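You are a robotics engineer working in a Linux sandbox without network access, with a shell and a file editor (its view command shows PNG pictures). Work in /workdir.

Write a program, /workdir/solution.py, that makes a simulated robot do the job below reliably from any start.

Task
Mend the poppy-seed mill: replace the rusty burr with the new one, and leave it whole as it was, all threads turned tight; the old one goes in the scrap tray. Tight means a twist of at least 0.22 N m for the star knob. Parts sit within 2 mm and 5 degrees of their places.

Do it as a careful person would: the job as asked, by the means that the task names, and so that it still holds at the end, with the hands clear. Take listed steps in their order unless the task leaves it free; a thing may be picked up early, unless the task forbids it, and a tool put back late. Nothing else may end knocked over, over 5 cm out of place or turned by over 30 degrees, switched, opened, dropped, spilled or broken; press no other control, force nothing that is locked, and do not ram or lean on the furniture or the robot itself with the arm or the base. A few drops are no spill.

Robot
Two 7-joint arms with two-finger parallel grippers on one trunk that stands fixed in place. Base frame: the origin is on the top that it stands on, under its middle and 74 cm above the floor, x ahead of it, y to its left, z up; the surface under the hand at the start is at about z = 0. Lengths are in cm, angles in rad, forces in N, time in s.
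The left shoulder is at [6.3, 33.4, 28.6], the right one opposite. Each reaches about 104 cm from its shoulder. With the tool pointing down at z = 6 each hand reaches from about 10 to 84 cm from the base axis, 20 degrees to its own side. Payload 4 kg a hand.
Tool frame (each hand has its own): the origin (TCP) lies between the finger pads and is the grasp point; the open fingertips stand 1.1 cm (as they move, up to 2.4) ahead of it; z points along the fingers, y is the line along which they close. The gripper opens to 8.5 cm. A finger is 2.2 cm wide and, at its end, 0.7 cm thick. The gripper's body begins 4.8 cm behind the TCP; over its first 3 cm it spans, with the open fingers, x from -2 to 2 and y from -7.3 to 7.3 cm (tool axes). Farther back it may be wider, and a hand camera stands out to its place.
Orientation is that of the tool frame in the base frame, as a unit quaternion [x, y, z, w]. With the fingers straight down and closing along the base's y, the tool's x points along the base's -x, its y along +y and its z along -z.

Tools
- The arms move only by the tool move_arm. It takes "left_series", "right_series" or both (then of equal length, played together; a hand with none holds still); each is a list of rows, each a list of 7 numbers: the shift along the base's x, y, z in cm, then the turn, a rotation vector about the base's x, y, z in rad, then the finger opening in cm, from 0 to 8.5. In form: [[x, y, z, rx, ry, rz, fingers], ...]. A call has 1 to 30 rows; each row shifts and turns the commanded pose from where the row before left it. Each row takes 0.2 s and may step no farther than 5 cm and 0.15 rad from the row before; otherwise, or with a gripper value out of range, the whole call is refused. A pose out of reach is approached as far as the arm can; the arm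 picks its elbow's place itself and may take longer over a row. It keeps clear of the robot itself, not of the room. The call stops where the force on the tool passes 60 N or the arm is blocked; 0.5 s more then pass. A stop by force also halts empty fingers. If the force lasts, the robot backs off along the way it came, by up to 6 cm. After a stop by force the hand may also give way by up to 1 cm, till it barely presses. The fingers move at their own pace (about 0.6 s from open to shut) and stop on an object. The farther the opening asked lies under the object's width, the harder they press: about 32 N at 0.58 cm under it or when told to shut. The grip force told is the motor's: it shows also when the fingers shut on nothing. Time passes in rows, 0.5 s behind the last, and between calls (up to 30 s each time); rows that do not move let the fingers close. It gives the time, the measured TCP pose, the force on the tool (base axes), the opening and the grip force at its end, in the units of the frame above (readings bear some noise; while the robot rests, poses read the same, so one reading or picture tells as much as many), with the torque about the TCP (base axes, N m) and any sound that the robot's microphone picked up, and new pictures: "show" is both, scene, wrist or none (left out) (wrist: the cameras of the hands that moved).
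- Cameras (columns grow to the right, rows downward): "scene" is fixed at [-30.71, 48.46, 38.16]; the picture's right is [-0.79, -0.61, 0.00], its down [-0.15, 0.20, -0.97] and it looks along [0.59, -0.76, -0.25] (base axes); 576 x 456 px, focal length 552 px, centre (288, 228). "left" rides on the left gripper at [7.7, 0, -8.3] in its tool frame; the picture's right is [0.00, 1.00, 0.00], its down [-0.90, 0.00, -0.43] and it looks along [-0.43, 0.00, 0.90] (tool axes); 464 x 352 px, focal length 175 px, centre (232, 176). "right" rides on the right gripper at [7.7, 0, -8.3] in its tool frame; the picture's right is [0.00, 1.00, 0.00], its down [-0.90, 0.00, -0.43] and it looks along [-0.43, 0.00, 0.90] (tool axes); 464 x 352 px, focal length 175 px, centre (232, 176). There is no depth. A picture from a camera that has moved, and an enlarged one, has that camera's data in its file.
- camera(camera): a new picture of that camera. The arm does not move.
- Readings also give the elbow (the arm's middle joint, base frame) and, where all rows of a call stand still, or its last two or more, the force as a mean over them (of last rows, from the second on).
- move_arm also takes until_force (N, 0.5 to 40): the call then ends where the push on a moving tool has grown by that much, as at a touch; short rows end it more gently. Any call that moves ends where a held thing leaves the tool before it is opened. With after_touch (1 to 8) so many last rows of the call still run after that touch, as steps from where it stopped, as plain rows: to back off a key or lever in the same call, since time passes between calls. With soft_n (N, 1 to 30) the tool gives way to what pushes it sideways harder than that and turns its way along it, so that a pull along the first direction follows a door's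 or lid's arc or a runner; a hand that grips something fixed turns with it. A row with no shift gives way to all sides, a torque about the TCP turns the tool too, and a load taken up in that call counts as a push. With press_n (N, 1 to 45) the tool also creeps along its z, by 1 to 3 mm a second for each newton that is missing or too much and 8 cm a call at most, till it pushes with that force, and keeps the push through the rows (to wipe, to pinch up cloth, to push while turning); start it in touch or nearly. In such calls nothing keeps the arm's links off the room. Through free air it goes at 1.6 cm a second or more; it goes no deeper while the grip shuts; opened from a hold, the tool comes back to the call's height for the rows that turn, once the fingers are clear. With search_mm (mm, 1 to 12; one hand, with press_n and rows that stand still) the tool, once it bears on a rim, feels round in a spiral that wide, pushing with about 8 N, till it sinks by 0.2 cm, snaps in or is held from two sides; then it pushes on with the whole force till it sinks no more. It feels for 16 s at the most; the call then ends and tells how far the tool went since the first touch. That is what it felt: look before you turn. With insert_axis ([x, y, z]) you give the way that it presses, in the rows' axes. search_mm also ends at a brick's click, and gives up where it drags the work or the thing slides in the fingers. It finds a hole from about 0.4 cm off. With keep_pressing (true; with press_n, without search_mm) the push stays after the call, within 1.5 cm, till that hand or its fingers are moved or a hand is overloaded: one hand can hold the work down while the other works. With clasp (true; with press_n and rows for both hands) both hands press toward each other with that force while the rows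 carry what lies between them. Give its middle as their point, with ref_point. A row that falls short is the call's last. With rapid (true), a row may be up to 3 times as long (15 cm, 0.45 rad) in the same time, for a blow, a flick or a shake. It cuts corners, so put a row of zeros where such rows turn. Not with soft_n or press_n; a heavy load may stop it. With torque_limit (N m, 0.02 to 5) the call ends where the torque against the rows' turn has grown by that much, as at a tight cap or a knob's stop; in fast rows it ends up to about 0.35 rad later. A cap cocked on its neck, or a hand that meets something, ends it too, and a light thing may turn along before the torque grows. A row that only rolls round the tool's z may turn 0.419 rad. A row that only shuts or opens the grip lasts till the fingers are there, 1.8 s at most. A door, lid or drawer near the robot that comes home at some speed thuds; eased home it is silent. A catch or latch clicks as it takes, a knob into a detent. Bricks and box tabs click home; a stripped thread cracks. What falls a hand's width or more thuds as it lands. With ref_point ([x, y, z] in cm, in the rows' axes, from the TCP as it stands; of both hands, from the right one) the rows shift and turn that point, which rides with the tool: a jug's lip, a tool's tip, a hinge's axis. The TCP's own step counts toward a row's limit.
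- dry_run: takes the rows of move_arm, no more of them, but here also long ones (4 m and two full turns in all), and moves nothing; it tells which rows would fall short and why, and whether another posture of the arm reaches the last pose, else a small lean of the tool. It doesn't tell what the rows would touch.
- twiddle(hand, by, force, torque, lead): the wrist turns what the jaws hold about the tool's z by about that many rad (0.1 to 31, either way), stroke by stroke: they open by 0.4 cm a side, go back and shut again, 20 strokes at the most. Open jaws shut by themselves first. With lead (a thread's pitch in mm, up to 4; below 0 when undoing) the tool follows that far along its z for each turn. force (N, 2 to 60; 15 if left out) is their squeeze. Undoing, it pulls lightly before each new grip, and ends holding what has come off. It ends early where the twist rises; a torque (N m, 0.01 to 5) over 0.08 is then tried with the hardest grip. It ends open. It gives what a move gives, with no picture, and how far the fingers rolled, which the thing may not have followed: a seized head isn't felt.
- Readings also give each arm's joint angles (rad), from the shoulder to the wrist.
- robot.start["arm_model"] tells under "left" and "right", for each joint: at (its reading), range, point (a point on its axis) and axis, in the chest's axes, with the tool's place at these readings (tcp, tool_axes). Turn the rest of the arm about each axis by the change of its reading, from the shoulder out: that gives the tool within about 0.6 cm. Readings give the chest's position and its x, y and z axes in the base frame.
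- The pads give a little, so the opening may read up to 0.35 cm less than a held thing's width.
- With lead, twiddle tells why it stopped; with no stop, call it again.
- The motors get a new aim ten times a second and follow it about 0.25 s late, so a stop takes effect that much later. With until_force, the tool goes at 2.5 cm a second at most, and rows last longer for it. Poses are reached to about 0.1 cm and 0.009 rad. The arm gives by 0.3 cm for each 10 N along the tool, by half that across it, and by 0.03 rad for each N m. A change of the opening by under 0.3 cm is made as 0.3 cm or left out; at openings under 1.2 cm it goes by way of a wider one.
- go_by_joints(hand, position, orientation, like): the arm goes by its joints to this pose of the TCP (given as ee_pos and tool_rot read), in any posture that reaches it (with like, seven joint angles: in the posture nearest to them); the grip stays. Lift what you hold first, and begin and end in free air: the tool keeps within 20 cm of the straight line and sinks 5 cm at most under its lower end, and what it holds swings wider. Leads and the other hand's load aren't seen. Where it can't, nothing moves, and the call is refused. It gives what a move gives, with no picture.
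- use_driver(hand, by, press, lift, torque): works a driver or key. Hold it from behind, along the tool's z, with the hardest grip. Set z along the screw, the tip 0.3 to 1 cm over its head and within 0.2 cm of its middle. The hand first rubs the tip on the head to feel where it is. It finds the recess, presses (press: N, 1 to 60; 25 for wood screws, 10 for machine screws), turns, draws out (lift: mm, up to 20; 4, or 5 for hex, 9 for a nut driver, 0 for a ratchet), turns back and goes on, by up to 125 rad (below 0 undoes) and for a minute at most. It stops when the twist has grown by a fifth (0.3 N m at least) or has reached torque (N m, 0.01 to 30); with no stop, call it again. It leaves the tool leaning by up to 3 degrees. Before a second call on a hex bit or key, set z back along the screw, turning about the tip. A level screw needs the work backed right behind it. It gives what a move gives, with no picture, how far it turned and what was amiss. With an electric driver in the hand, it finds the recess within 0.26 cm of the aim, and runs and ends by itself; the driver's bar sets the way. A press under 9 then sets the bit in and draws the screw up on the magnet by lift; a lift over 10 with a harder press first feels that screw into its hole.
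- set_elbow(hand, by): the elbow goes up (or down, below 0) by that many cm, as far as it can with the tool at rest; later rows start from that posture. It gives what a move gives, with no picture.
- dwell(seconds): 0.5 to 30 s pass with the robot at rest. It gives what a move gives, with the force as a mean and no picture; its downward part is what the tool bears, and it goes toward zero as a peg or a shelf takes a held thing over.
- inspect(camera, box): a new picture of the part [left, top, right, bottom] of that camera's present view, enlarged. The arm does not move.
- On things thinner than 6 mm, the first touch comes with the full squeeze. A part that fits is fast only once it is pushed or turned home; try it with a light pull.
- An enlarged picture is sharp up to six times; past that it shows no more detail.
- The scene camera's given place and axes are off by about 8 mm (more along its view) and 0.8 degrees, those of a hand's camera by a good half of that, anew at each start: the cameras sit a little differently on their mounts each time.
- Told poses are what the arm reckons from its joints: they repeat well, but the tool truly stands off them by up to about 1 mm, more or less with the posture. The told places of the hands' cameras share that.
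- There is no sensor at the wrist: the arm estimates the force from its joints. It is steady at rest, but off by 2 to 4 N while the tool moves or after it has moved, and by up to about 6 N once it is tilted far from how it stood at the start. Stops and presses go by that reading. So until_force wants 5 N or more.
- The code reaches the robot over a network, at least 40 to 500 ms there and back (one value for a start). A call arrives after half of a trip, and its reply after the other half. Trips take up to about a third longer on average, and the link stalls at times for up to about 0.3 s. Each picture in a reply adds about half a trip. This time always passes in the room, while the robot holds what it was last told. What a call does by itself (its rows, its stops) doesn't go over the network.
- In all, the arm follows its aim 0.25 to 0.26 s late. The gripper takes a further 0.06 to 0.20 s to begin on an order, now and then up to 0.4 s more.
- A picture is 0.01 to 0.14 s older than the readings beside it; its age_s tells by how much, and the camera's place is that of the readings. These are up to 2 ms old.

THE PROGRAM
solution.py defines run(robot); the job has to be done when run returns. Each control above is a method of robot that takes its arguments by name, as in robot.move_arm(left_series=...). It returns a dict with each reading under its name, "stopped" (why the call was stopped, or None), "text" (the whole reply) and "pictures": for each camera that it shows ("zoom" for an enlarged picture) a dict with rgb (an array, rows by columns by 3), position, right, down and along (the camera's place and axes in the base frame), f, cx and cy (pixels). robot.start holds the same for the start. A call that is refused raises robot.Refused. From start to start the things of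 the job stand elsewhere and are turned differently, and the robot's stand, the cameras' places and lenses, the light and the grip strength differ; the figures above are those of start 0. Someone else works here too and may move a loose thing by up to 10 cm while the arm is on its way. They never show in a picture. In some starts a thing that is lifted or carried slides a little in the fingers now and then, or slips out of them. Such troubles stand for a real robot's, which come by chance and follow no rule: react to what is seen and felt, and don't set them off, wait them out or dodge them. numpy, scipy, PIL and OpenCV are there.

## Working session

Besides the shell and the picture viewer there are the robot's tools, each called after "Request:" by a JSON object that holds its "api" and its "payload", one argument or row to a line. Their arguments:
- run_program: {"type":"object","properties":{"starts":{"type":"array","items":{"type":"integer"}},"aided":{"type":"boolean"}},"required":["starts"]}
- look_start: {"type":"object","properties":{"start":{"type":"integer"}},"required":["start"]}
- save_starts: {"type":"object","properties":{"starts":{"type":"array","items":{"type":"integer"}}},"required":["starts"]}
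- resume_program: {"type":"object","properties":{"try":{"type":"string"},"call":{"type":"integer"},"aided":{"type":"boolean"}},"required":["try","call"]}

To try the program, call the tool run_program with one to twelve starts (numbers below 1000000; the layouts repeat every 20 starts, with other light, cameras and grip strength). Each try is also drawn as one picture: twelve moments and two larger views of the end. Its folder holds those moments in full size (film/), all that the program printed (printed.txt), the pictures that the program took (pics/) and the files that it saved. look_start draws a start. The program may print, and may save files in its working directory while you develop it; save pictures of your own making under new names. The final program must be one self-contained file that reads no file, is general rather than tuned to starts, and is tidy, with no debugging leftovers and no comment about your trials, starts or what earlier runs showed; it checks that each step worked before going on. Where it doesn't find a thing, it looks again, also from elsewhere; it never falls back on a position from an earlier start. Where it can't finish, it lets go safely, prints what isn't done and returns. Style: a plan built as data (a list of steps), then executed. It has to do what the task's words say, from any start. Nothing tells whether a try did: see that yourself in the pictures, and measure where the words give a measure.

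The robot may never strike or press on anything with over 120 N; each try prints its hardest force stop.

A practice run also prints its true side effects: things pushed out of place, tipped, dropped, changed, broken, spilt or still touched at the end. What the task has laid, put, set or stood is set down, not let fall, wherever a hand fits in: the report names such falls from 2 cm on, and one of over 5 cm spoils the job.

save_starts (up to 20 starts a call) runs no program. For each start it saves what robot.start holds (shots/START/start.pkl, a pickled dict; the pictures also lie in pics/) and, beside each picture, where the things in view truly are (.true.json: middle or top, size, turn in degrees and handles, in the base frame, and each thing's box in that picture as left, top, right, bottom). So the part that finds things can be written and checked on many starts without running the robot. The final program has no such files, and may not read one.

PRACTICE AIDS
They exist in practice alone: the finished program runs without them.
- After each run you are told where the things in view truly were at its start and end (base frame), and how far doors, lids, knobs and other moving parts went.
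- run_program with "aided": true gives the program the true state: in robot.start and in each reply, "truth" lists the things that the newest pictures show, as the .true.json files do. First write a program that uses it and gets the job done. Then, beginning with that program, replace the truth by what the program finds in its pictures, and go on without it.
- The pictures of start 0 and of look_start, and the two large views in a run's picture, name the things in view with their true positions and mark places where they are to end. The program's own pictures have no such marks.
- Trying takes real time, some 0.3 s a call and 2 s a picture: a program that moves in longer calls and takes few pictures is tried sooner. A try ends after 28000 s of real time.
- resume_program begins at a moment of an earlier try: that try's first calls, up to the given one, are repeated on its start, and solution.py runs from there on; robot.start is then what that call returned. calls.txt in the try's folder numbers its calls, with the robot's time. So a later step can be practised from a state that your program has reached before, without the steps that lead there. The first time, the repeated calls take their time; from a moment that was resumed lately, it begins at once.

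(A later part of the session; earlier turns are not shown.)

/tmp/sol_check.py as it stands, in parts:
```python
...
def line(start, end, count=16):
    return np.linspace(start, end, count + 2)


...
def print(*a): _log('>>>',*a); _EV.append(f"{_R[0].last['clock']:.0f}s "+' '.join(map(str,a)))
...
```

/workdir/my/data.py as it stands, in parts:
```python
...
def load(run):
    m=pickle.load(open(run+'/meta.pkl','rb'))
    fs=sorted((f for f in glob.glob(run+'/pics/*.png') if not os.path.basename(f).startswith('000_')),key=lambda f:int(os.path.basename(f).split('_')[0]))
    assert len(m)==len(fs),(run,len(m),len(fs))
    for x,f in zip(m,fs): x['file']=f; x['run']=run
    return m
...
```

```bash
cd /workdir; cat my/src/40_shapes.py my/src/50_view.py my/src/52_fit.py; cat my/dev2.py; cat my/lg.sh
```

```text
# ---------------------------------------------------------------- shapes of the things

@dataclass(frozen=True)
class Frame:
    """Where a thing is: the middle of its underside, and its axes as columns."""

    place: np.ndarray
    axes: np.ndarray

    @staticmethod
    def at(place, heading=0.0, tilt=0.0, spin=0.0):
        return Frame(np.asarray(place, float), Rotation.from_euler("ZYZ", [heading, tilt, spin]).as_matrix())

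    @property
    def heading(self):
        return np.arctan2(self.axes[1, 0], self.axes[0, 0])

    @property
    def tilt(self):
        return np.arccos(np.clip(self.axes[2, 2], -1, 1))

    def outer(self, points):
        return np.asarray(points, float) @ self.axes.T + self.place

    def inner(self, points):
        return (points - self.place) @ self.axes

    def times(self, other):
        return Frame(self.outer(other.place), self.axes @ other.axes)

    def inverse(self):
        return Frame(-self.place @ self.axes, self.axes.T)

    def moved(self, shift, turn=(0, 0, 0), about=(0, 0, 0)):
        """Shifted and turned along the base's axes, the turn being about a point of its own."""
        axes = Rotation.from_rotvec(turn).as_matrix() @ self.axes
        return Frame(self.place + shift + (self.axes - axes) @ about, axes)


def ring(radius, z, lobes=0.0):
    """A closed round edge; `lobes` is the depth of six notches in it."""
    angle = np.arange(62) * np.pi / 30
    radius = radius - lobes * np.sin(3 * angle) ** 2
    return np.column_stack([radius * np.cos(angle), radius * np.sin(angle), z + 0 * angle])


def line(start, end, count=16):
    return np.linspace(start, end, count + 2)


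def square(half_x, half_y, z, corner):
    """The four straight edges of a rectangle with rounded corners."""
    return ([line((s * half_x, corner - half_y, z), (s * half_x, half_y - corner, z)) for s in (-1, 1)]
            + [line((corner - half_x, s * half_y, z), (half_x - corner, s * half_y, z)) for s in (-1, 1)])


class Shape:
    """A solid of turned sections (colour, outline in radius and z) and blocks (colour, low, high corner),
    with the edges that show in a picture. Those of its `handle` are sought only when it is looked for alone."""

    CELL = 0.04

    def __init__(self, sections=(), blocks=(), edges=(), handle=(), period=0.0):
        self.blocks = [(colour, np.array(low), np.array(high)) for colour, low, high in blocks]
        self.period = period
        self.edges, self.handle = edges, handle
        self.walls = np.array([[*a, *b] for _, outline in sections for a, b in zip(outline, outline[1:])
                               if abs(a[1] - b[1]) > 0.7]).reshape(-1, 4)
        self.filled = np.zeros((500, 200), np.uint8)
        for _, outline in sections:
            cv2.fillPoly(self.filled, [np.round(np.array(outline) / self.CELL).astype(np.int32)], 1)
        self.filled = cv2.erode(self.filled, np.ones((3, 3), np.uint8))
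        self.filled[0] = 0
        self.skin, self.colours = self.paint(sections)
        self.middle = (self.skin.min(0) + self.skin.max(0)) / 2
        self.reach = np.linalg.norm(self.skin - self.middle, axis=1).max()

    def paint(self, sections, count=900):
        """Points strewn evenly over the surface, and their colours."""
        random = np.random.default_rng(0)
        faces = []
        for colour, outline in sections:
            for a, b in zip(np.array(outline), np.array(outline[1:])):
                radius, z = (a + random.random((count, 1)) * (b - a)).T
                angle = random.random(count) * 2 * np.pi
                points = np.column_stack([radius * np.cos(angle), radius * np.sin(angle), z])
                faces.append((np.pi * (a[0] + b[0]) * np.linalg.norm(b - a), colour, points))
        for colour, low, high in self.blocks:
            for axis in range(3):
                points = low + random.random((count, 3)) * (high - low)
                points[:, axis] = random.choice([low[axis], high[axis]], count)
                faces.append((2 * np.prod(np.delete(high - low, axis)), colour, points))
        total = sum(area for area, _, _ in faces)
        faces = [(colour, points[:int(count * area / total) + 1]) for area, colour, points in faces]
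        return np.concatenate([p for _, p in faces]), np.concatenate([[c] * len(p) for c, p in faces])

    def contains(self, points):
        row = np.clip(points[..., 2] / self.CELL + 0.5, 0, self.filled.shape[0] - 1).astype(int)
        column = np.minimum(np.hypot(points[..., 0], points[..., 1]) / self.CELL + 0.5, self.filled.shape[1] - 1)
        inside = self.filled[row, column.astype(int)] > 0
        for _, low, high in self.blocks:
            inside |= ((points > low + self.CELL) & (points < high - self.CELL)).all(-1)
        return inside

    def hides(self, points, eye):
        """Which points it hides from an eye; all in its own frame."""
        way = unit(eye - points)
        ahead = ((self.middle - points) * way).sum(1)
        miss = ((self.middle - points) ** 2).sum(1) - ahead ** 2
        near = (miss < self.reach ** 2) & (ahead > -self.reach)
        half = np.sqrt(self.reach ** 2 - miss[near])
        last = np.minimum(ahead[near] + half, np.linalg.norm(eye - points[near], axis=1))
        steps = np.linspace(np.maximum(ahead[near] - half, 0.1), last, int(self.reach * 14), axis=1)
        hidden = np.zeros(len(points), bool)
        hidden[near] = self.contains(points[near, None] + steps[..., None] * way[near, None]).any(1)
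        return hidden

    def contour(self, eye, alone):
        """Points on its edges and on the outlines of its round walls as an eye sees them, and the steps between."""
        edges = [*self.edges, *self.handle * alone]
        for r0, z0, r1, z1 in self.walls:
            cosine = (r0 + (r1 - r0) * (eye[2] - z0) / (z1 - z0)) / (np.hypot(*eye[:2]) + 1e-6)
            for side in (-1, 1) if abs(cosine) < 0.9 else ():
                out = flat(np.arctan2(eye[1], eye[0]) + side * np.arccos(cosine))
                edges.append(line(r0 * out + z0 * UP, r1 * out + z1 * UP, 5))
        return (np.concatenate([edge[1:-1] for edge in edges]),
                np.concatenate([(edge[2:] - edge[:-2]) / 2 for edge in edges]))

# ---------------------------------------------------------------- pictures

FAINT_EDGE = 0.035  # change of colour for each pixel, as a share of the brightness

COLOURS = {  # ranges of greenness, warmth and lightness, as logarithms of ratios to the table's colour
    "table": ((-0.05, 0.07), (-0.1, 0.1), (-1.1, 0.7)),
    "wood": ((-0.16, 0.04), (0.14, 0.55), (-1.6, 0.7)),
    "brass": ((-0.03, 1.0), (0.22, 2.0), (-2.5, 1.0)),
    "red": ((-1.5, -0.2), (0.1, 1.5), (-3.0, 0.5)),
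    "rust": ((-0.55, -0.11), (0.2, 0.8), (-3.0, 0.5)),
    "grey": ((-0.25, -0.06), (-0.16, 0.14), (-1.3, 1.5)),
    "black": ((-0.3, 0.0), (-0.2, 0.2), (-4.0, -0.35))}


class View:
    """A picture, and its camera in the base frame."""

    def __init__(self, picture, mount, table_colour, blockers):
        self.smooth = cv2.GaussianBlur(picture["rgb"].astype(np.float32), (0, 0), 0.8)
        self.table_colour = table_colour
        self.told = Frame(np.array(picture["position"]), np.array([picture[k] for k in ("right", "down", "along")]).T)
        self.focal, self.centre = picture["f"], np.array([picture["cx"], picture["cy"]]) - 0.5
        self.size = np.array(self.smooth.shape[1::-1])
        self.blockers = blockers
        self.remount(mount)

    def remount(self, mount):
        """Corrects the camera's told place by a shift and a turn along its own axes."""
        self.camera = self.told.times(Frame(mount[:3], Rotation.from_rotvec(mount[3:]).as_matrix()))

    def pixels(self, points):
        seen = self.camera.inner(points)
        return self.centre + self.focal * seen[..., :2] / np.maximum(seen[..., 2:], 0.1)

    def scale(self, points):
        """Pixels for each cm at these points."""
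        return self.focal / np.maximum(self.camera.inner(points)[..., 2], 0.1)

    def covers(self, pixels, margin=3):
        return ((pixels > margin) & (pixels < self.size - 1 - margin)).all(-1)

    def shows(self, points, solids=()):
        """Which points lie in the picture with nothing known in front of them."""
        shown = self.covers(self.pixels(points))
        for shape, frame in (*solids, *self.blockers):
            shown[shown] = ~shape.hides(frame.inner(points[shown]), frame.inner(self.camera.place))
        return shown

    def contour(self, solids):
        """The edges of solids that should show: points, their normals in the picture, and their shares of the length."""
        points, steps = [], []
        for shape, frame in solids:
            own_points, own_steps = shape.contour(frame.inner(self.camera.place), alone=len(solids) == 1)
            points.append(frame.outer(own_points))
            steps.append(own_steps @ frame.axes.T)
        points, steps = np.concatenate(points), np.concatenate(steps)
        shown = self.shows(points, solids)
        along = self.pixels(points[shown] + 0.01 * steps[shown]) - self.pixels(points[shown]) + 1e-9
        lengths = np.linalg.norm(along, axis=1)
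        return points[shown], unit(along[:, ::-1] * (1, -1)), lengths / lengths.sum()

    @staticmethod
    def sample(image, pixels):
        """Values of an image at a two-dimensional array of pixels."""
        return cv2.remap(image, pixels.astype(np.float32), None, cv2.INTER_LINEAR, borderMode=cv2.BORDER_REPLICATE)

    @cached_property
    def colours(self):
        """For each colour's name, how well each pixel has it (0 to 1)."""
        red, green, blue = np.log((self.smooth + 3) / (self.table_colour + 3)).transpose(2, 0, 1)
        tones = green - (red + blue) / 2, (red - blue) / 2, (red + green + blue) / 3
        return {name: np.prod([np.clip(0.5 + np.minimum(tone - low, high - tone) / soft, 0, 1)
                               for tone, (low, high), soft in zip(tones, ranges, (0.04, 0.06, 0.3))], 0, np.float32)
                for name, ranges in COLOURS.items()}

    def colour_at(self, name, points):
        """How well a two-dimensional array of points shows a colour; 0 outside the picture."""
        pixels = self.pixels(points)
        return self.sample(self.colours[name], pixels) * self.covers(pixels, 0)

    @cached_property
    def grain(self):
        """The direction of edges (cosine and sine of twice its angle), fading where they are faint."""
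        light = self.smooth.mean(2, keepdims=True) + 25
        across, down = (cv2.Scharr(self.smooth, -1, *order, scale=1 / 32) / light for order in ((1, 0), (0, 1)))
        xx, yy, xy = (across ** 2).sum(2), (down ** 2).sum(2), (across * down).sum(2)
        strongest = cv2.dilate(xx + yy, np.ones((5, 5))) + FAINT_EDGE ** 2
        return np.dstack([xx - yy, 2 * xy]) / strongest[..., None]

    def edges_near(self, pixels, normals, spread):
        """How far along its normal the best edge lies from each pixel, and how clear it is (0 to 1)."""
        steps = np.arange(-(count := int(5 * spread) + 6), count + 1) / 2
        profile = self.sample(self.smooth, pixels[:, None] + steps[:, None] * normals[:, None])
        slope = np.linalg.norm(ndimage.gaussian_filter1d(profile, 1.2, axis=1, order=1), axis=2) * 2
        clear = slope / (profile.mean(2) + 25)
        peak = (slope[:, 1:-1] > slope[:, :-2]) & (slope[:, 1:-1] >= slope[:, 2:])
        best = (peak * np.sqrt(clear[:, 1:-1]) * np.exp(-0.5 * (steps[1:-1] / spread) ** 2)).argmax(1) + 1
        rows = np.arange(len(pixels))
        before, at, after = (slope[rows, best + k] for k in (-1, 0, 1))
        offsets = steps[best] + np.clip((after - before) / (4 * at - 2 * before - 2 * after + 1e-6), -1, 1) / 2
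        return offsets, peak[rows, best - 1] * clear[rows, best] ** 2 / (clear[rows, best] ** 2 + FAINT_EDGE ** 2)

# ---------------------------------------------------------------- fitting shapes to pictures
# A body is a list of (shape, frame) that stand together, the frames being relative to the body's.

class Hidden(Trouble):
    """Too little of a thing shows in a picture."""


def placed(body, frame):
    return [(shape, frame.times(own)) for shape, own in body]


class Match:
    """The edges found in a view near where a body's edges should show."""

    WORTH = 25  # how many independent measurements they count as

    def __init__(self, view, body, frame, spread):
        points, self.normals, self.shares = view.contour(placed(body, frame))
        if len(points) < 20:
            raise Hidden("too little of it shows")
        self.view, self.points = view, frame.inner(points)
        pixels, scale = view.pixels(points), view.scale(points)
        spread = max(spread * np.median(scale), 1.2)
        self.offsets, self.clear = view.edges_near(pixels, self.normals, spread)
        self.found = pixels + self.offsets[:, None] * self.normals
        self.noise = np.hypot(0.4, 0.025 * scale)
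        self.outlier = np.maximum(0.6 * spread, self.noise)

    def misfits(self, frame):
        gaps = ((self.view.pixels(frame.outer(self.points)) - self.found) * self.normals).sum(1)
        return np.arctan(gaps / self.outlier) * self.outlier / self.noise * np.sqrt(self.clear * self.WORTH * self.shares)

    @property
    def quality(self):
        return self.shares @ (self.clear * np.exp(-0.5 * (self.offsets / (2 * self.noise)) ** 2))


def refine(view, body, start, leeway, expected=None, spread=0.3):
    """The frame near `start` at which the body's edges fit best, and how well (0 to 1).

    `leeway` tells how far it may plausibly be from the expected frame: along and about the base's axes.
    """
    expected, leeway, about = expected or start, np.maximum(leeway, 1e-5), body[0][0].middle * UP
    change = np.concatenate([start.outer(about) - expected.outer(about),
                             Rotation.from_matrix(start.axes @ expected.axes.T).as_rotvec()]) / leeway

    def frame_of(change):
        return expected.moved(*np.split(change * leeway, 2), about)

    for share in (1, 0.6, 0.4, 0.3, 0.3):
        try:
            match = Match(view, body, frame_of(change), spread * share)
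        except Hidden:
            return start, 0.0
        change = least_squares(lambda c: np.concatenate([match.misfits(frame_of(c)), c]), change, max_nfev=8).x
    return frame_of(change), match.quality


def colour_score(view, body, frame, shifts):
    """The share of the body's surface that shows its own colour, for each shift of its frame."""
    solids = placed(body, frame)
    points = np.concatenate([own.outer(shape.skin) for shape, own in solids])
    names = np.concatenate([shape.colours for shape, _ in solids])
    every = np.flatnonzero(names != "mirror")[::2 * len(solids)]
    shown = every[view.shows(points[every], solids)]
    total = sum(view.colour_at(name, points[shown][names[shown] == name] + shifts[:, None]).sum(1)
                for name in set(names[shown]))
    return total / max(len(shown), 1) + np.zeros(len(shifts))


def edge_score(view, body, frame, shifts, blur):
    """How well the body's edges run along the picture's, for each shift of its frame."""
    points, normals, shares = view.contour(placed(body, frame))
    if len(points) < 20:
        return np.zeros(len(shifts))
    grain = cv2.GaussianBlur(view.grain, (0, 0), max(blur * np.median(view.scale(points)), 0.5))
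    twice = np.column_stack([normals[:, 0] ** 2 - normals[:, 1] ** 2, 2 * normals[:, 0] * normals[:, 1]])
    pixels = view.pixels(points + shifts[:, None])
    return ((view.sample(grain, pixels) * twice).sum(2) * view.covers(pixels)) @ shares


def recognise(view, body, guesses, shifts, leeway):
    """The best fit that grows from any of the guessed frames with any of the shifts, and its merit (0 to 1)."""
    scores = np.array([edge_score(view, body, guess, shifts, 0.06) + 0.3 * colour_score(view, body, guess, shifts)
                       for guess in guesses])
    fits = []
    for _ in range(3 + len(guesses) // 30):
        guess, shift = np.unravel_index(scores.argmax(), scores.shape)
        scores[guess, np.linalg.norm(shifts - shifts[shift], axis=1) < 0.3] = -1
        frame, quality = refine(view, body, guesses[guess].moved(shifts[shift]), leeway, spread=0.15)
        fits.append((frame, quality * min(1.0, 0.3 + 1.4 * colour_score(view, body, frame, np.zeros((1, 3)))[0])))
    return max(fits, key=itemgetter(1))


def standing_out(view, body, frame):
    """How plainly a body lies in sight (0 to 1): unhidden, and with bare table or known things round its outline."""
    points, eye = np.concatenate([own.outer(shape.skin) for shape, own in placed(body, frame)]), view.camera.place
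    shadow = eye + (points - eye) * eye[2] / np.maximum(eye[2] - points[:, 2:], 1.0)
    outward = np.array([flat(angle) for angle in np.arange(48) * np.pi / 24])
    band = (shadow.mean(0) + outward * (((shadow - shadow.mean(0)) @ outward.T).max(0)[:, None] + 0.5)) * (1, 1, 0)
    hidden = view.covers(view.pixels(band)) & ~view.shows(band)
    bare = np.where(hidden, 0.6, view.colour_at("table", band[None])[0]).mean()
    return min(1.0, 1.5 * bare) * min(1.0, 1.5 * view.shows(points[::4]).mean())


def likely_places(view, thing, near=None):
    """Places where a patch of a thing's colour lies with table around it, the likeliest first."""
    colour, height, radius = thing.patch
    step = min(radius / 4, 0.5)
    cells = np.stack(np.meshgrid(np.arange(-10, 80, step), np.arange(-70, 70, step), [height], indexing="ij"), -1)[:, :, 0]
    apart = np.linalg.norm(level_shifts(1.7 * radius + 2, step), axis=1)
    apart = apart.reshape(int(np.sqrt(len(apart))), -1)

    def share(name, area):
        return cv2.filter2D(view.colour_at(name, cells).astype(np.float32), -1, area / area.sum(),
                            borderType=cv2.BORDER_CONSTANT)

    around = (apart > 1.4 * radius + 1) & (apart < 1.7 * radius + 2)
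    scores = (share(colour, apart < radius) - 0.7 * share(colour, around)) * (0.15 + share("table", around))
    if near is not None:
        scores *= 1 + np.exp(-(np.linalg.norm(cells[..., :2] - near.place[:2], axis=-1) / 15) ** 2)
    peaks = np.argwhere((scores == ndimage.maximum_filter(scores, int(3 * radius / step))) & (scores > 0.05))
    return [cells[i, j] * (1, 1, 0) for i, j in sorted(peaks, key=lambda peak: -scores[tuple(peak)])]


def level_shifts(reach, step):
    across = np.arange(-round(reach / step), round(reach / step) + 1) * step
    return np.stack(np.meshgrid(across, across, [0.0]), -1).reshape(-1, 3)


def calibrate(views, body, frames):
    """The mount of a hand's camera that makes several views of one upright body agree."""
    leeway = np.array([0.5] * 3 + [0.01] * 3 + [1.0, 1.0, 0.1] + [0.05] * (3 * len(views)))
    start = Frame.at(np.mean([frame.place for frame in frames], 0) * (1, 1, 0), frames[0].heading)

    def frames_of(change):
        change = change * leeway
        for view in views:
            view.remount(change[:6])
        return [start.moved(sway + (*change[6:8], 0), UP * change[8]) for sway in change[9:].reshape(-1, 3)]

    def misfits(change):
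        return np.concatenate([match.misfits(frame) for match, frame in zip(matches, frames_of(change))] + [change])

    change = np.zeros(len(leeway))
    for spread in (0.1, 0.1, 0.06):
        matches = [Match(view, body, frame, spread) for view, frame in zip(views, frames)]
        for match in matches:
            match.outlier = match.outlier * (1 if change.any() else 10)
        change = least_squares(misfits, change, max_nfev=10).x
        frames = frames_of(change)
    return change[:6] * leeway[:6], min(Match(view, body, frame, 0.06).quality for view, frame in zip(views, frames))


# ================= dev wrapper
import pickle as _pk, builtins as _bi, time as _time, traceback as _tb
_LOG=open('log.txt','w'); _EV=[]; _S=[]; _R=[None]
def _log(*a): _bi.print(*a,file=_LOG,flush=True)
def print(*a): _log('>>>',*a); _EV.append(f"{_R[0].last['clock']:.0f}s "+' '.join(map(str,a)))
_TN={MILL:('poppy-seed mill base',17.8),NEW_BURR:('new burr',2.8),OLD_BURR:('rusty burr',2.8),HOPPER:('hopper with crank',9.6),COLLAR:('brass collar',1.2),KNOB:('star knob',2.5),TRAY:('scrap tray',2.2)}
_SN={t.shape:t.name for t in _TN}
class Logged:
    def __init__(s,r):
        s._r=r; s.start=r.start; s.Refused=r.Refused; s.truth={}; s.meta=[]; s.tag=''; s.n=0; s._t(r.start); s.last=r.start
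    def _t(s,rep):
        for t in rep.get('truth',[]) or []: s.truth[t['name']]=t
    def __getattr__(s,k):
        f=getattr(s._r,k)
        def g(**kw):
            try: rep=f(**kw)
            except s.Refused as e: _log('REFUSED',k,e); raise
            s._t(rep); s.n+=1
            if 'left_ee_pos' in rep: s.last=rep
            for name,p in rep.get('pictures',{}).items():
                p['index']=len(s.meta)
                s.meta.append(dict(tag=s.tag,n=s.n,cam=kw.get('camera'),truth={t['name']:t for t in rep.get('truth',[]) or []},known=dict(s.truth),c={a:b for a,b in p.items() if a!='rgb'},read={a:b for a,b in s.last.items() if a.startswith(('left','right'))}))
            if k not in('camera','inspect','dry_run'):
                h=kw.get('hand') or ('left' if 'left_series' in kw else 'right')
                o={a:(np.round(b,2).tolist() if a!='hand' and not isinstance(b,str) else b) for a,b in kw.items() if 'series' not in a and a not in('hand','orientation','like','insert_axis')}
                ex={a:b for a,b in rep.items() if not(a.startswith(('left','right','chest','stopped')) or a in('clock','text','truth','pictures'))}
                ps=pose_of(np.zeros(3),Rotation.from_quat(rep[h+'_tool_rot']).as_matrix())
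                _log(f"  #{s.n} {rep['clock']} {k[:4]} {h[0]} {o or ''} -> {rep[h+'_ee_pos']} h{np.degrees(ps[3]):.0f} l{np.degrees(ps[4]):.0f} F{rep[h+'_ft_force']} Tz{rep[h+'_ft_torque'][2]} w{rep[h+'_gripper_width']}/{rep[h+'_finger_force']:.0f} q{np.round(rep[h+'_joint angles'],1).tolist()} {(rep['stopped'] or '')[:110]} {ex or ''}")
            return rep
        return g
_view=Eye.view
def _v(self,picture,subjects):
    v=_view(self,picture,subjects); v.index=picture.get('index'); v.width=self.arm.width; return v
Eye.view=_v
_sight=Eye.sight
def _s(self,view,thing,guesses,shifts,leeway,carrier=None):
    t0=_time.process_time(); r=_sight(self,view,thing,guesses,shifts,leeway,carrier); name,ht=_TN[thing]
    t=_R[0].meta[view.index]['truth'].get(name); err=None; txt=''
    if t:
        y=np.radians(t['yaw']); c=np.array(t['centre'],float)
        if t.get('tilt',0)<15:
            err=r.frame.place-(c-[0,0,ht/2]-(2.62*flat(y) if thing is HOPPER else 0))
            txt=f"err {np.round(err,2).tolist()}"+(f" yaw {np.degrees(wrap(r.frame.heading-y,thing.shape.period)):.1f}" if thing.shape.period else '')
        else: txt=f"TRUE {t['centre']} tilt {t['tilt']} yaw {t['yaw']}"
    pl=lambda so:[(_SN.get(sh,'hand'),f.place,f.axes) for sh,f in so]
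    _S.append(dict(index=view.index,thing=thing.name,guesses=[(g.place,g.axes) for g in guesses],shifts=shifts,leeway=leeway,body=pl(self.bench.body(thing)),blockers=pl(view.blockers),width=view.width,mount=self.mount,colour=self.table_colour,cal=self.calibrated,
        carrier='hand' if carrier is self.arm else 'mill' if carrier else 'loose',merit=r.merit,frame=(r.frame.place,r.frame.axes),err=err,truth=t,step=_R[0].tag))
    _log(f"    S{len(_S)-1} p{view.index} {thing.name} {_S[-1]['carrier']} g{len(guesses)} merit {r.merit:.2f} at {np.round(r.frame.place,2).tolist()} tilt {np.degrees(r.frame.tilt):.1f} {txt} {_time.process_time()-t0:.1f}s")
    return r
Eye.sight=_s
_cal=Eye.calibrate
def _c(self,s): _cal(self,s); _log('CAL',self.arm.name,len(s),np.round(self.mount[:3],2),np.round(np.degrees(self.mount[3:]),2))
Eye.calibrate=_c
_route=Crew.route
def _r(self,arm,planner,stops):
    t0=_time.process_time(); r=_route(self,arm,planner,stops)
    _log('    route',arm.name[0],len(stops),r and (round(r.cost,2),np.round(r.way[-1],1).tolist(),'cruise',round(r.way[0,2]),bool(r.fresh_start)),f'{_time.process_time()-t0:.1f}s'); return r
Crew.route=_r
_co=Job.carry_out
def _carry(self,step):
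    _R[0].tag=step.words; _R[0].job=self; _log('=====',step.words); return _co(self,step)
Job.carry_out=_carry
_run=run
def run(robot):
    r=_R[0]=Logged(robot)
    try: _run(r)
    except Exception: print('CRASH',_tb.format_exc()[-900:])
    finally:
        _pk.dump(r.meta,open('meta.pkl','wb')); _pk.dump(_S,open('sights.pkl','wb')); np.save('tops.npy',r.job.bench.tops)
        _bi.print('\n'.join(e[:200] if 'CRASH' not in e else e for e in _EV[-14:]))
_near=Eye.sight_near
def _n(self,thing,place):
    r=_near(self,thing,place); _log(f"    NEAR {thing.name} {np.round(place[:2],1).tolist()} -> {r.merit:.2f}"+(f" {np.round(r.frame.place,1).tolist()} tilt {np.degrees(r.frame.tilt):.0f}" if r.frame else '')); return r
Eye.sight_near=_n
#!/bin/bash
# lg.sh run pattern before after
f=$(ls -d /workdir/runs/*_start$1 | tail -1)/log.txt
grep -m${5:-1} -B$3 -A$4 "$2" $f | sed 's/ q\[[^]]*\]//; s/np.float64//; s/the force on the tool changed by as much as was asked.*/TOUCH/; s/stopped in row/row/; s/ hand)/)/; s/[{}'"'"']//g' | cut -c1-${W:-165}
```

```bash
cd /workdir; ls runs/018_*310; W=200 my/lg.sh 310 "has moved" 25 70
```

```text
calls.txt
film
film.png
log.txt
meta.pkl
pics
printed.txt
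sights.pkl
solution.py
tops.npy
  #207 659.9 move l  -> [20.8, -5.66, 24.99] h-22 l0 F[0.5, -1.3, -3.5] Tz-0.01 w1.87/39  
  #208 660.9 move l  -> [20.79, -5.64, 25.11] h-22 l0 F[0.7, -1.3, -3.8] Tz-0.03 w1.87/39  
    S76 p77 hopper hand g1 merit 0.83 at [20.75, -5.68, 17.56] tilt 0.5 err [-0.02, -0.16, 0.06] yaw 0.5 0.3s
  #210 663.0 move l  -> [20.7, -5.54, 24.12] h-22 l1 F[0.8, -1.0, -4.4] Tz0.16 w1.87/39  
  #211 664.1 move l  -> [20.67, -5.53, 24.03] h-21 l1 F[2.4, -1.9, -4.3] Tz0.09 w1.87/39  
  #212 667.3 move l until_force: 6 -> [20.82, -5.53, 22.35] h-22 l1 F[5.5, -1.9, -4.6] Tz0.07 w1.87/39  
  #213 670.9 move l until_force: 10 -> [20.74, -5.54, 16.86] h-22 l1 F[3.5, -0.7, -3.9] Tz0.1 w1.87/38  
  #214 675.2 move l until_force: 6 -> [20.81, -5.56, 15.64] h-22 l1 F[2.3, 0.0, -1.6] Tz0.09 w1.87/39 row 17 (left): TOUCH
    S77 p78 hopper hand g1 merit 0.85 at [20.74, -5.54, 8.17] tilt 0.7 err [-0.13, -0.02, -0.03] yaw 0.4 0.3s
  #216 677.3 move l  -> [20.82, -5.57, 15.65] h-22 l1 F[1.3, 0.2, 1.0] Tz0.05 w3.35/0  
  #217 680.0 move l  -> [20.77, -5.54, 28.13] h-22 l1 F[0.4, -2.2, -0.6] Tz0.12 w3.35/0  
    S78 p79 mill loose g1 merit 0.84 at [20.73, -5.63, 0.01] tilt 0.1 err [-0.17, -0.13, 0.01] yaw 0.1 0.6s
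    S79 p80 hopper mill g36 merit 0.82 at [20.76, -5.6, 8.32] tilt 0.0 err [-0.11, -0.08, 0.12] yaw 0.4 1.2s
===== put the brass collar back
    route l 2 ((0.32), [48.0, 18.1, 9.4, -0.3, 0.0], cruise, 28, False) 0.8s
    route l 2 ((0.32), [48.0, 18.1, 9.4, -0.3, 0.0], cruise, 28, False) 0.8s
  #220 689.4 move l  -> [47.88, 18.13, 9.41] h-15 l-0 F[1.8, 0.0, -0.5] Tz-0.01 w4.68/0  
    S80 p81 brass collar loose g1 merit 0.90 at [47.94, 18.08, 0.0] tilt 0.0 err [0.04, -0.12, 0.0] 0.2s
  #222 691.1 move l  -> [47.92, 18.14, 9.41] h-15 l-0 F[1.7, 0.0, -0.6] Tz-0.01 w4.68/0  
  #223 694.8 move l until_force: 12 -> [47.93, 18.11, 2.37] h-15 l-0 F[2.6, -1.3, 0.6] Tz0.07 w4.68/0  
    S81 p82 brass collar loose g1 merit 0.05 at [47.25, 19.32, -0.0] tilt 0.0 err [-0.45, 9.22, -0.0] 0.2s
    S82 p83 brass collar mill g1 merit 0.00 at [20.73, -5.63, 15.8] tilt 0.0 err [-26.97, -15.73, 15.8] 0.0s
    S83 p85 brass collar loose g1 merit 0.88 at [47.76, 10.03, 0.0] tilt 0.0 err [0.06, -0.07, 0.0] 0.2s
    S84 p85 brass collar loose g1 merit 0.88 at [47.76, 10.03, 0.0] tilt 0.0 err [0.06, -0.07, 0.0] 0.2s
    NEAR brass collar [47.5, 10.0] -> 0.88 [47.8, 10.0, 0.0] tilt 0
>>> put the brass collar back: the brass collar has moved
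  #228 699.7 move l  -> [47.9, 18.07, 9.4] h-15 l-0 F[2.1, -1.2, -0.1] Tz-0.05 w4.68/0  
    route l 2 None 0.3s
    route r 2 None 0.1s
    route l 2 None 0.2s
    route r 2 None 0.1s
>>> put the brass collar back: neither hand finds a way
    route l 2 None 0.3s
    route r 2 None 0.1s
    route l 2 None 0.3s
    route r 2 None 0.1s
>>> put the brass collar back: neither hand finds a way
    route l 2 None 0.2s
    route r 2 None 0.1s
    route l 2 None 0.3s
    route r 2 None 0.1s
>>> put the brass collar back: neither hand finds a way
    route l 2 None 0.3s
    route r 2 None 0.1s
    route l 2 None 0.3s
    route r 2 None 0.1s
>>> put the brass collar back: neither hand finds a way
    route l 2 None 0.3s
    route r 2 None 0.1s
    route l 2 None 0.3s
    route r 2 None 0.1s
>>> put the brass collar back: neither hand finds a way
===== draw the hands clear
    route l 1 ((0.02), [32.0, 45.0, 40.0, 0.0, 0.0], cruise, 40, False) 0.0s
  #229 712.4 move l  -> [31.85, 45.11, 40.0] h-0 l0 F[0.9, -0.8, 0.0] Tz-0.08 w4.68/0  
>>> Not done: put the brass collar back; start the star knob on its thread; turn the star knob tight; check that the rusty burr lies in the tray
```

```bash
cd /workdir; cat > my/tops.py <<'E'
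import sys,numpy as np,cv2
ims=[]
for f in sys.argv[2:]:
    t=np.load(f+'/tops.npy'); im=cv2.applyColorMap((t*9).astype(np.uint8),cv2.COLORMAP_JET)
    im=cv2.resize(im[::-1,::-1],None,fx=5,fy=5,interpolation=cv2.INTER_NEAREST)
    for x in range(-40,85,10):
        r=int((124-(x+40))*5+2); cv2.line(im,(0,r),(750,r),(90,90,90),1); cv2.putText(im,str(x),(2,r-2),0,0.4,(255,255,255))
    for y in range(-70,75,10):
        c=int((149-(y+75))*5+2); cv2.line(im,(c,0),(c,625),(90,90,90),1); cv2.putText(im,str(y),(c+2,12),0,0.4,(255,255,255))
    ims.append(im)
cv2.imwrite(sys.argv[1],np.hstack(ims))
E
python3 my/tops.py my/a.png runs/018_*310; ls runs/018_*310/film
```

```text
00_0s.png
01_22s.png
02_39s.png
03_58s.png
04_78s.png
05_222s.png
06_331s.png
07_388s.png
08_458s.png
09_536s.png
10_630s.png
11_713s.png
```

View /workdir/my/a.png

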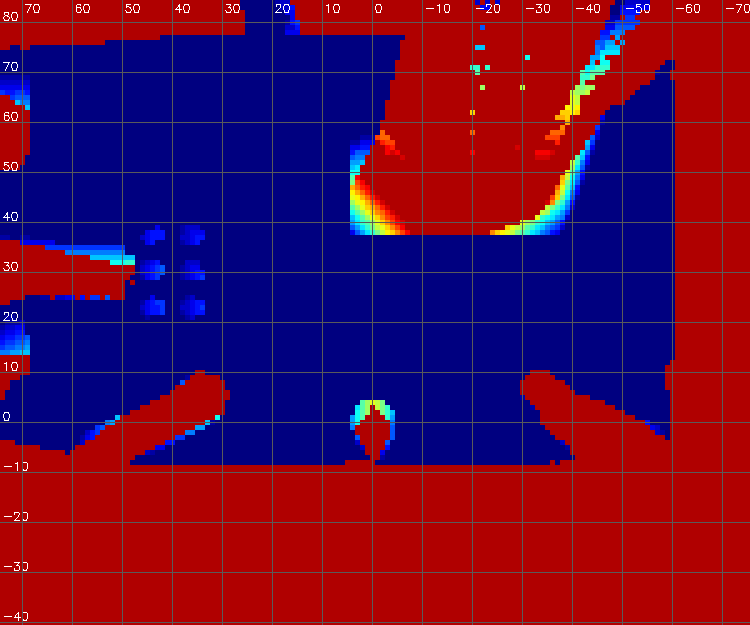

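```bash
cd /workdir; d=$(ls -d runs/018_*310); ls $d/pics | tail -8; python3 - <<'E'
import cv2,glob,numpy as np
d=glob.glob('/workdir/runs/018_*310')[0]
ps=sorted(glob.glob(d+'/pics/*.png'))
print(len(ps),ps[-4:])
ims=[cv2.imread(d+'/film/11_713s.png')]+[cv2.imread(p) for p in ps[-2:-1]]+[cv2.imread(p) for p in ps[3:5]]
ims=[cv2.resize(i,(int(i.shape[1]*440/i.shape[0]),440)) for i in ims]
w=max(i.shape[1] for i in ims)
ims=[np.pad(i,((0,0),(0,w-i.shape[1]),(0,0))) for i in ims]
cv2.imwrite('/workdir/my/a.png',np.vstack([np.hstack(ims[:2]),np.hstack(ims[2:4])]))
E
cat my/fake.py
```

```text
255_zoom.json
255_zoom.png
256_zoom.json
256_zoom.png
257_left.json
257_left.png
258_zoom.json
258_zoom.png
89 ['/workdir/runs/018_start310/pics/255_zoom.png', '/workdir/runs/018_start310/pics/256_zoom.png', '/workdir/runs/018_start310/pics/257_left.png', '/workdir/runs/018_start310/pics/258_zoom.png']
"""kinematic stand-in for the robot + truth stub for the eye: tests logic and planner on all layouts"""
import sys,glob,pickle,json,time,os
src=''.join(open(f).read() for f in sorted(glob.glob('/workdir/my/src/*.py')))
fn='/tmp/all_%d.py'%os.getpid(); open(fn,'w').write(src); exec(compile(src,fn,'exec'))
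class Refused(Exception): pass
class Fake:
    Refused=Refused
    def __init__(s,n,seed=0,drop=None):
        s.start=st=pickle.load(open(f'/workdir/shots/{n}/start.pkl','rb')); T={}
        for c in('scene','left','right'): T.update({t['name']:t for t in json.load(open(f'/workdir/shots/{n}/pics/000_{c}.true.json'))['things']})
        s.T=T; s.rng=np.random.default_rng(seed); s.drop=drop; s.carried=0
        s.ch={h:Chain(st['arm_model'][h],np.array(st['chest position'])) for h in('left','right')}
        s.q={h:np.array(st[h+'_joint angles']) for h in s.ch}
        s.tool={h:Frame(np.array(st[h+'_ee_pos']),Rotation.from_quat(st[h+'_tool_rot']).as_matrix()) for h in s.ch}
        s.w={h:8.5 for h in s.ch}; s.held=None; s.t=0; s.notes=[]; s.minmargin=9; s.gbj=0; s.used=set()
        fr=lambda t:Frame.at(np.array(t['centre'])*[1,1,0],np.radians(t['yaw']))
        M=fr(T['poppy-seed mill base'])
        tray=fr(T['scrap tray']) if 'scrap tray' in T else Frame.at(np.array(T['scrap']['top'])*[1,1,0],np.radians(T['scrap']['yaw']))
        s.F={MILL:M,TRAY:tray,NEW_BURR:fr(T['new burr'])}
        for p in(OLD_BURR,HOPPER,COLLAR,KNOB): s.F[p]=Frame.at(M.place+p.seat*UP,M.heading+np.radians(35))
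        s.hex=s.rng.uniform(0,1); s.tw=0; s.caught=False
        h=np.zeros(ROOM_SHAPE[:2],int); L=T.get('leaflet',dict(centre=[60,-35,0],yaw=90)); d=CELLS-L['centre'][:2]; a=np.radians(L['yaw'])
        h[(abs(d@[np.cos(a),np.sin(a)])<21.5)&(abs(d@[-np.sin(a),np.cos(a)])<10)]=27
        h[(abs(CELLS[...,0]-25)<8)&(CELLS[...,1]>26)&(CELLS[...,1]<60)]=4
        for c in ((0,0),(6.3,33.4),(6.3,-33.4)): h[np.linalg.norm(CELLS-c,axis=-1)<6]=10
        h[(CELLS[...,0]<-4)|(CELLS[...,0]>72)|(CELLS[...,1]<-58)]=27
        s.tops=h
    def reply(s,stopped=None):
        r={'stopped':stopped}
        for h in s.ch:
            r.update({h+'_joint angles':s.q[h].copy(),h+'_ee_pos':s.tool[h].place,h+'_tool_rot':Rotation.from_matrix(s.tool[h].axes).as_quat(),h+'_ft_torque':[0,0,0],h+'_gripper_width':s.w[h],h+'_finger_force':32 if s.held and s.held[0]==h else 0})
        return r
    def onsp(s,f): return np.hypot(*(f.place-s.F[MILL].place)[:2])<0.6
    def floor(s,p,f):
        if s.onsp(f):
            if p is KNOB: return 17.8
            if p is NEW_BURR and abs(wrap(f.heading-s.hex,np.pi/3))>0.1 and s.F[p].place[2]>7.3: return 7.55
            return p.seat
        return 0.4 if np.hypot(*(f.place-s.F[TRAY].place)[:2])<4 else 0
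    def fingers(s,h,o):
        if s.held and s.held[0]==h:
            if o>0:
                p=s.held[1]; f=s.F[p]; s.held=None; s.w[h]=o; s.notes+=[(p.name[:6],*f.place[:2].round().astype(int).tolist())]*int(f.place[2]<.3 and f.tilt<.1)
                if 0.01<f.tilt<0.9: s.F[p]=Frame.at((*f.place[:2],0),f.heading)
                elif f.tilt>0.9: s.F[p]=[g for g in toppled(p,f.place,0) if abs(g.tilt-np.radians(p.rests[0][0] if p is HOPPER else 90))<.1][3]
            return
        s.w[h]=o
        if o==0:
            c=[(np.linalg.norm(f.outer(p.waist[0]*UP if f.tilt<.3 else p.belt[0]*UP)-s.tool[h].outer((0,0,1.2))),p) for p,f in s.F.items() if isinstance(p,Part)]
            d,p=min(c,key=lambda x:x[0])
            if d<1.5: s.held=(h,p,s.tool[h].inverse().times(s.F[p])); s.w[h]=grip_width(p,s.F[p]); s.used.add(h)
    def setq(s,h,t):
        q,_=s.ch[h].step(s.q[h][None],pose_of(t.place,t.axes)[None]); q=q[0]; m=np.minimum(q-s.ch[h].low,s.ch[h].high-q)
        if m.min()<s.minmargin: s.minmargin=m.min(); s.minj=(h,int(m.argmin())+1,round(s.t))
        s.q[h]=q; s.tool[h]=t
    def move_arm(s,left_series=None,right_series=None,until_force=None,press_n=None,**k):
        h='left' if left_series else 'right'; rows=np.array(left_series or right_series); assert len(rows)<=30; s.t+=1
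        for r in rows:
            assert np.linalg.norm(r[:3])<=5 and np.linalg.norm(r[3:6])<=0.15 and 0<=r[6]<=8.5,r
            s.t+=0.2; s.fingers(h,r[6]); t=s.tool[h].moved(r[:3]-(0.5*UP if press_n else 0),r[3:6]); stop=None
            if s.held and s.held[0]==h:
                _,p,g=s.held; f=t.times(g); low=f.outer(p.shape.skin)[:,2].min(); fl=s.floor(p,f)
                if p is KNOB and press_n: s.caught=True
                if p is KNOB and s.caught: t=t.moved((fl-low)*UP)
                elif low<fl-0.01: t=t.moved((fl-low)*UP); stop='touch' if until_force else None
                s.F[p]=t.times(g); s.carried+=np.linalg.norm(r[:3])
                if s.drop and s.carried>s.drop and low>3:
                    s.drop=None; s.held=None; s.w[h]=0; stop='the held thing left the tool'
                    for _ in range(100):
                        xy=(f.place+s.rng.normal(0,8,3))*[1,1,0]
                        if all(np.hypot(*(xy-g.place)[:2])>q.patch[2]*1.2+p.patch[2] for q,g in s.F.items() if q is not p) and s.tops[tuple((xy[:2]-ROOM_CORNER[:2]).astype(int))]==0 and np.hypot(*xy[:2])>9: break
                    G=toppled(p,xy,0); s.F[p]=G[s.rng.integers(len(G))] if s.rng.random()<.8 else Frame.at(xy)
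                    s.notes.append(('drop',p.name,xy.round().tolist(),round(np.degrees(s.F[p].tilt))))
            s.setq(h,t)
            if stop: return s.reply(stop)
        return s.reply()
    def twiddle(s,hand,by,**k):
        s.t+=55; s.tw+=1
        if s.tw%3: s.w[hand]=5.0; return s.reply()
        if by<0:
            s.F[KNOB]=s.F[KNOB].moved(0.8*UP); s.tool[hand]=s.tool[hand].moved(0.8*UP); s.fingers(hand,0); return s.reply('it has come off its thread and is still held')
        s.F[KNOB]=Frame.at(s.F[MILL].place+17*UP); return s.reply('the twist at the wrist rose to the torque asked for')
    def go_by_joints(s,hand,position,orientation,like):
        s.t+=8; s.gbj+=1; s.q[hand]=np.array(like); s.tool[hand]=Frame(np.array(position),Rotation.from_quat(orientation).as_matrix())
        assert np.linalg.norm(s.ch[hand].forward(s.q[hand][None])[0][0]-position)<0.1
        return s.reply()
    def dwell(s,seconds): s.t+=seconds; return s.reply()
def _true(self,thing):
    R=self.arm.robot; f=R.F[thing]; R.t+=0.5
    c=self.arm if R.held and R.held[1] is thing else MILL if isinstance(thing,Part) and R.onsp(f) else None
    return Sighting(0.9,f,c)
def _over(self): self.bench.tops=np.minimum(self.bench.tops,self.arm.robot.tops)
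Eye.sight_loose=Eye.sight_held=Eye.sight_threaded=Eye.scan=_true; Eye.overview=_over
def _cal(self,s): self.calibrated=True; self.arm.robot.notes.append(('cal',self.arm.name[0],len(s)))
Eye.calibrate=_cal
if __name__=='__main__':
    for a in sys.argv[1:]:
        n,_,seed=a.partition(':'); t0=time.time()
        R=Fake(int(n),int(seed or 0),np.random.default_rng(int(seed)+100*int(n)).uniform(10,350) if seed else None)
        out=[]; print=lambda *a: out.append(' '.join(map(str,a)))
        run(R); del print
        print(a,'sim',round(R.t),'cpu',round(time.time()-t0),'gbj',R.gbj,'margin',round(R.minmargin,2),R.minj,R.notes,out,flush=True)
```

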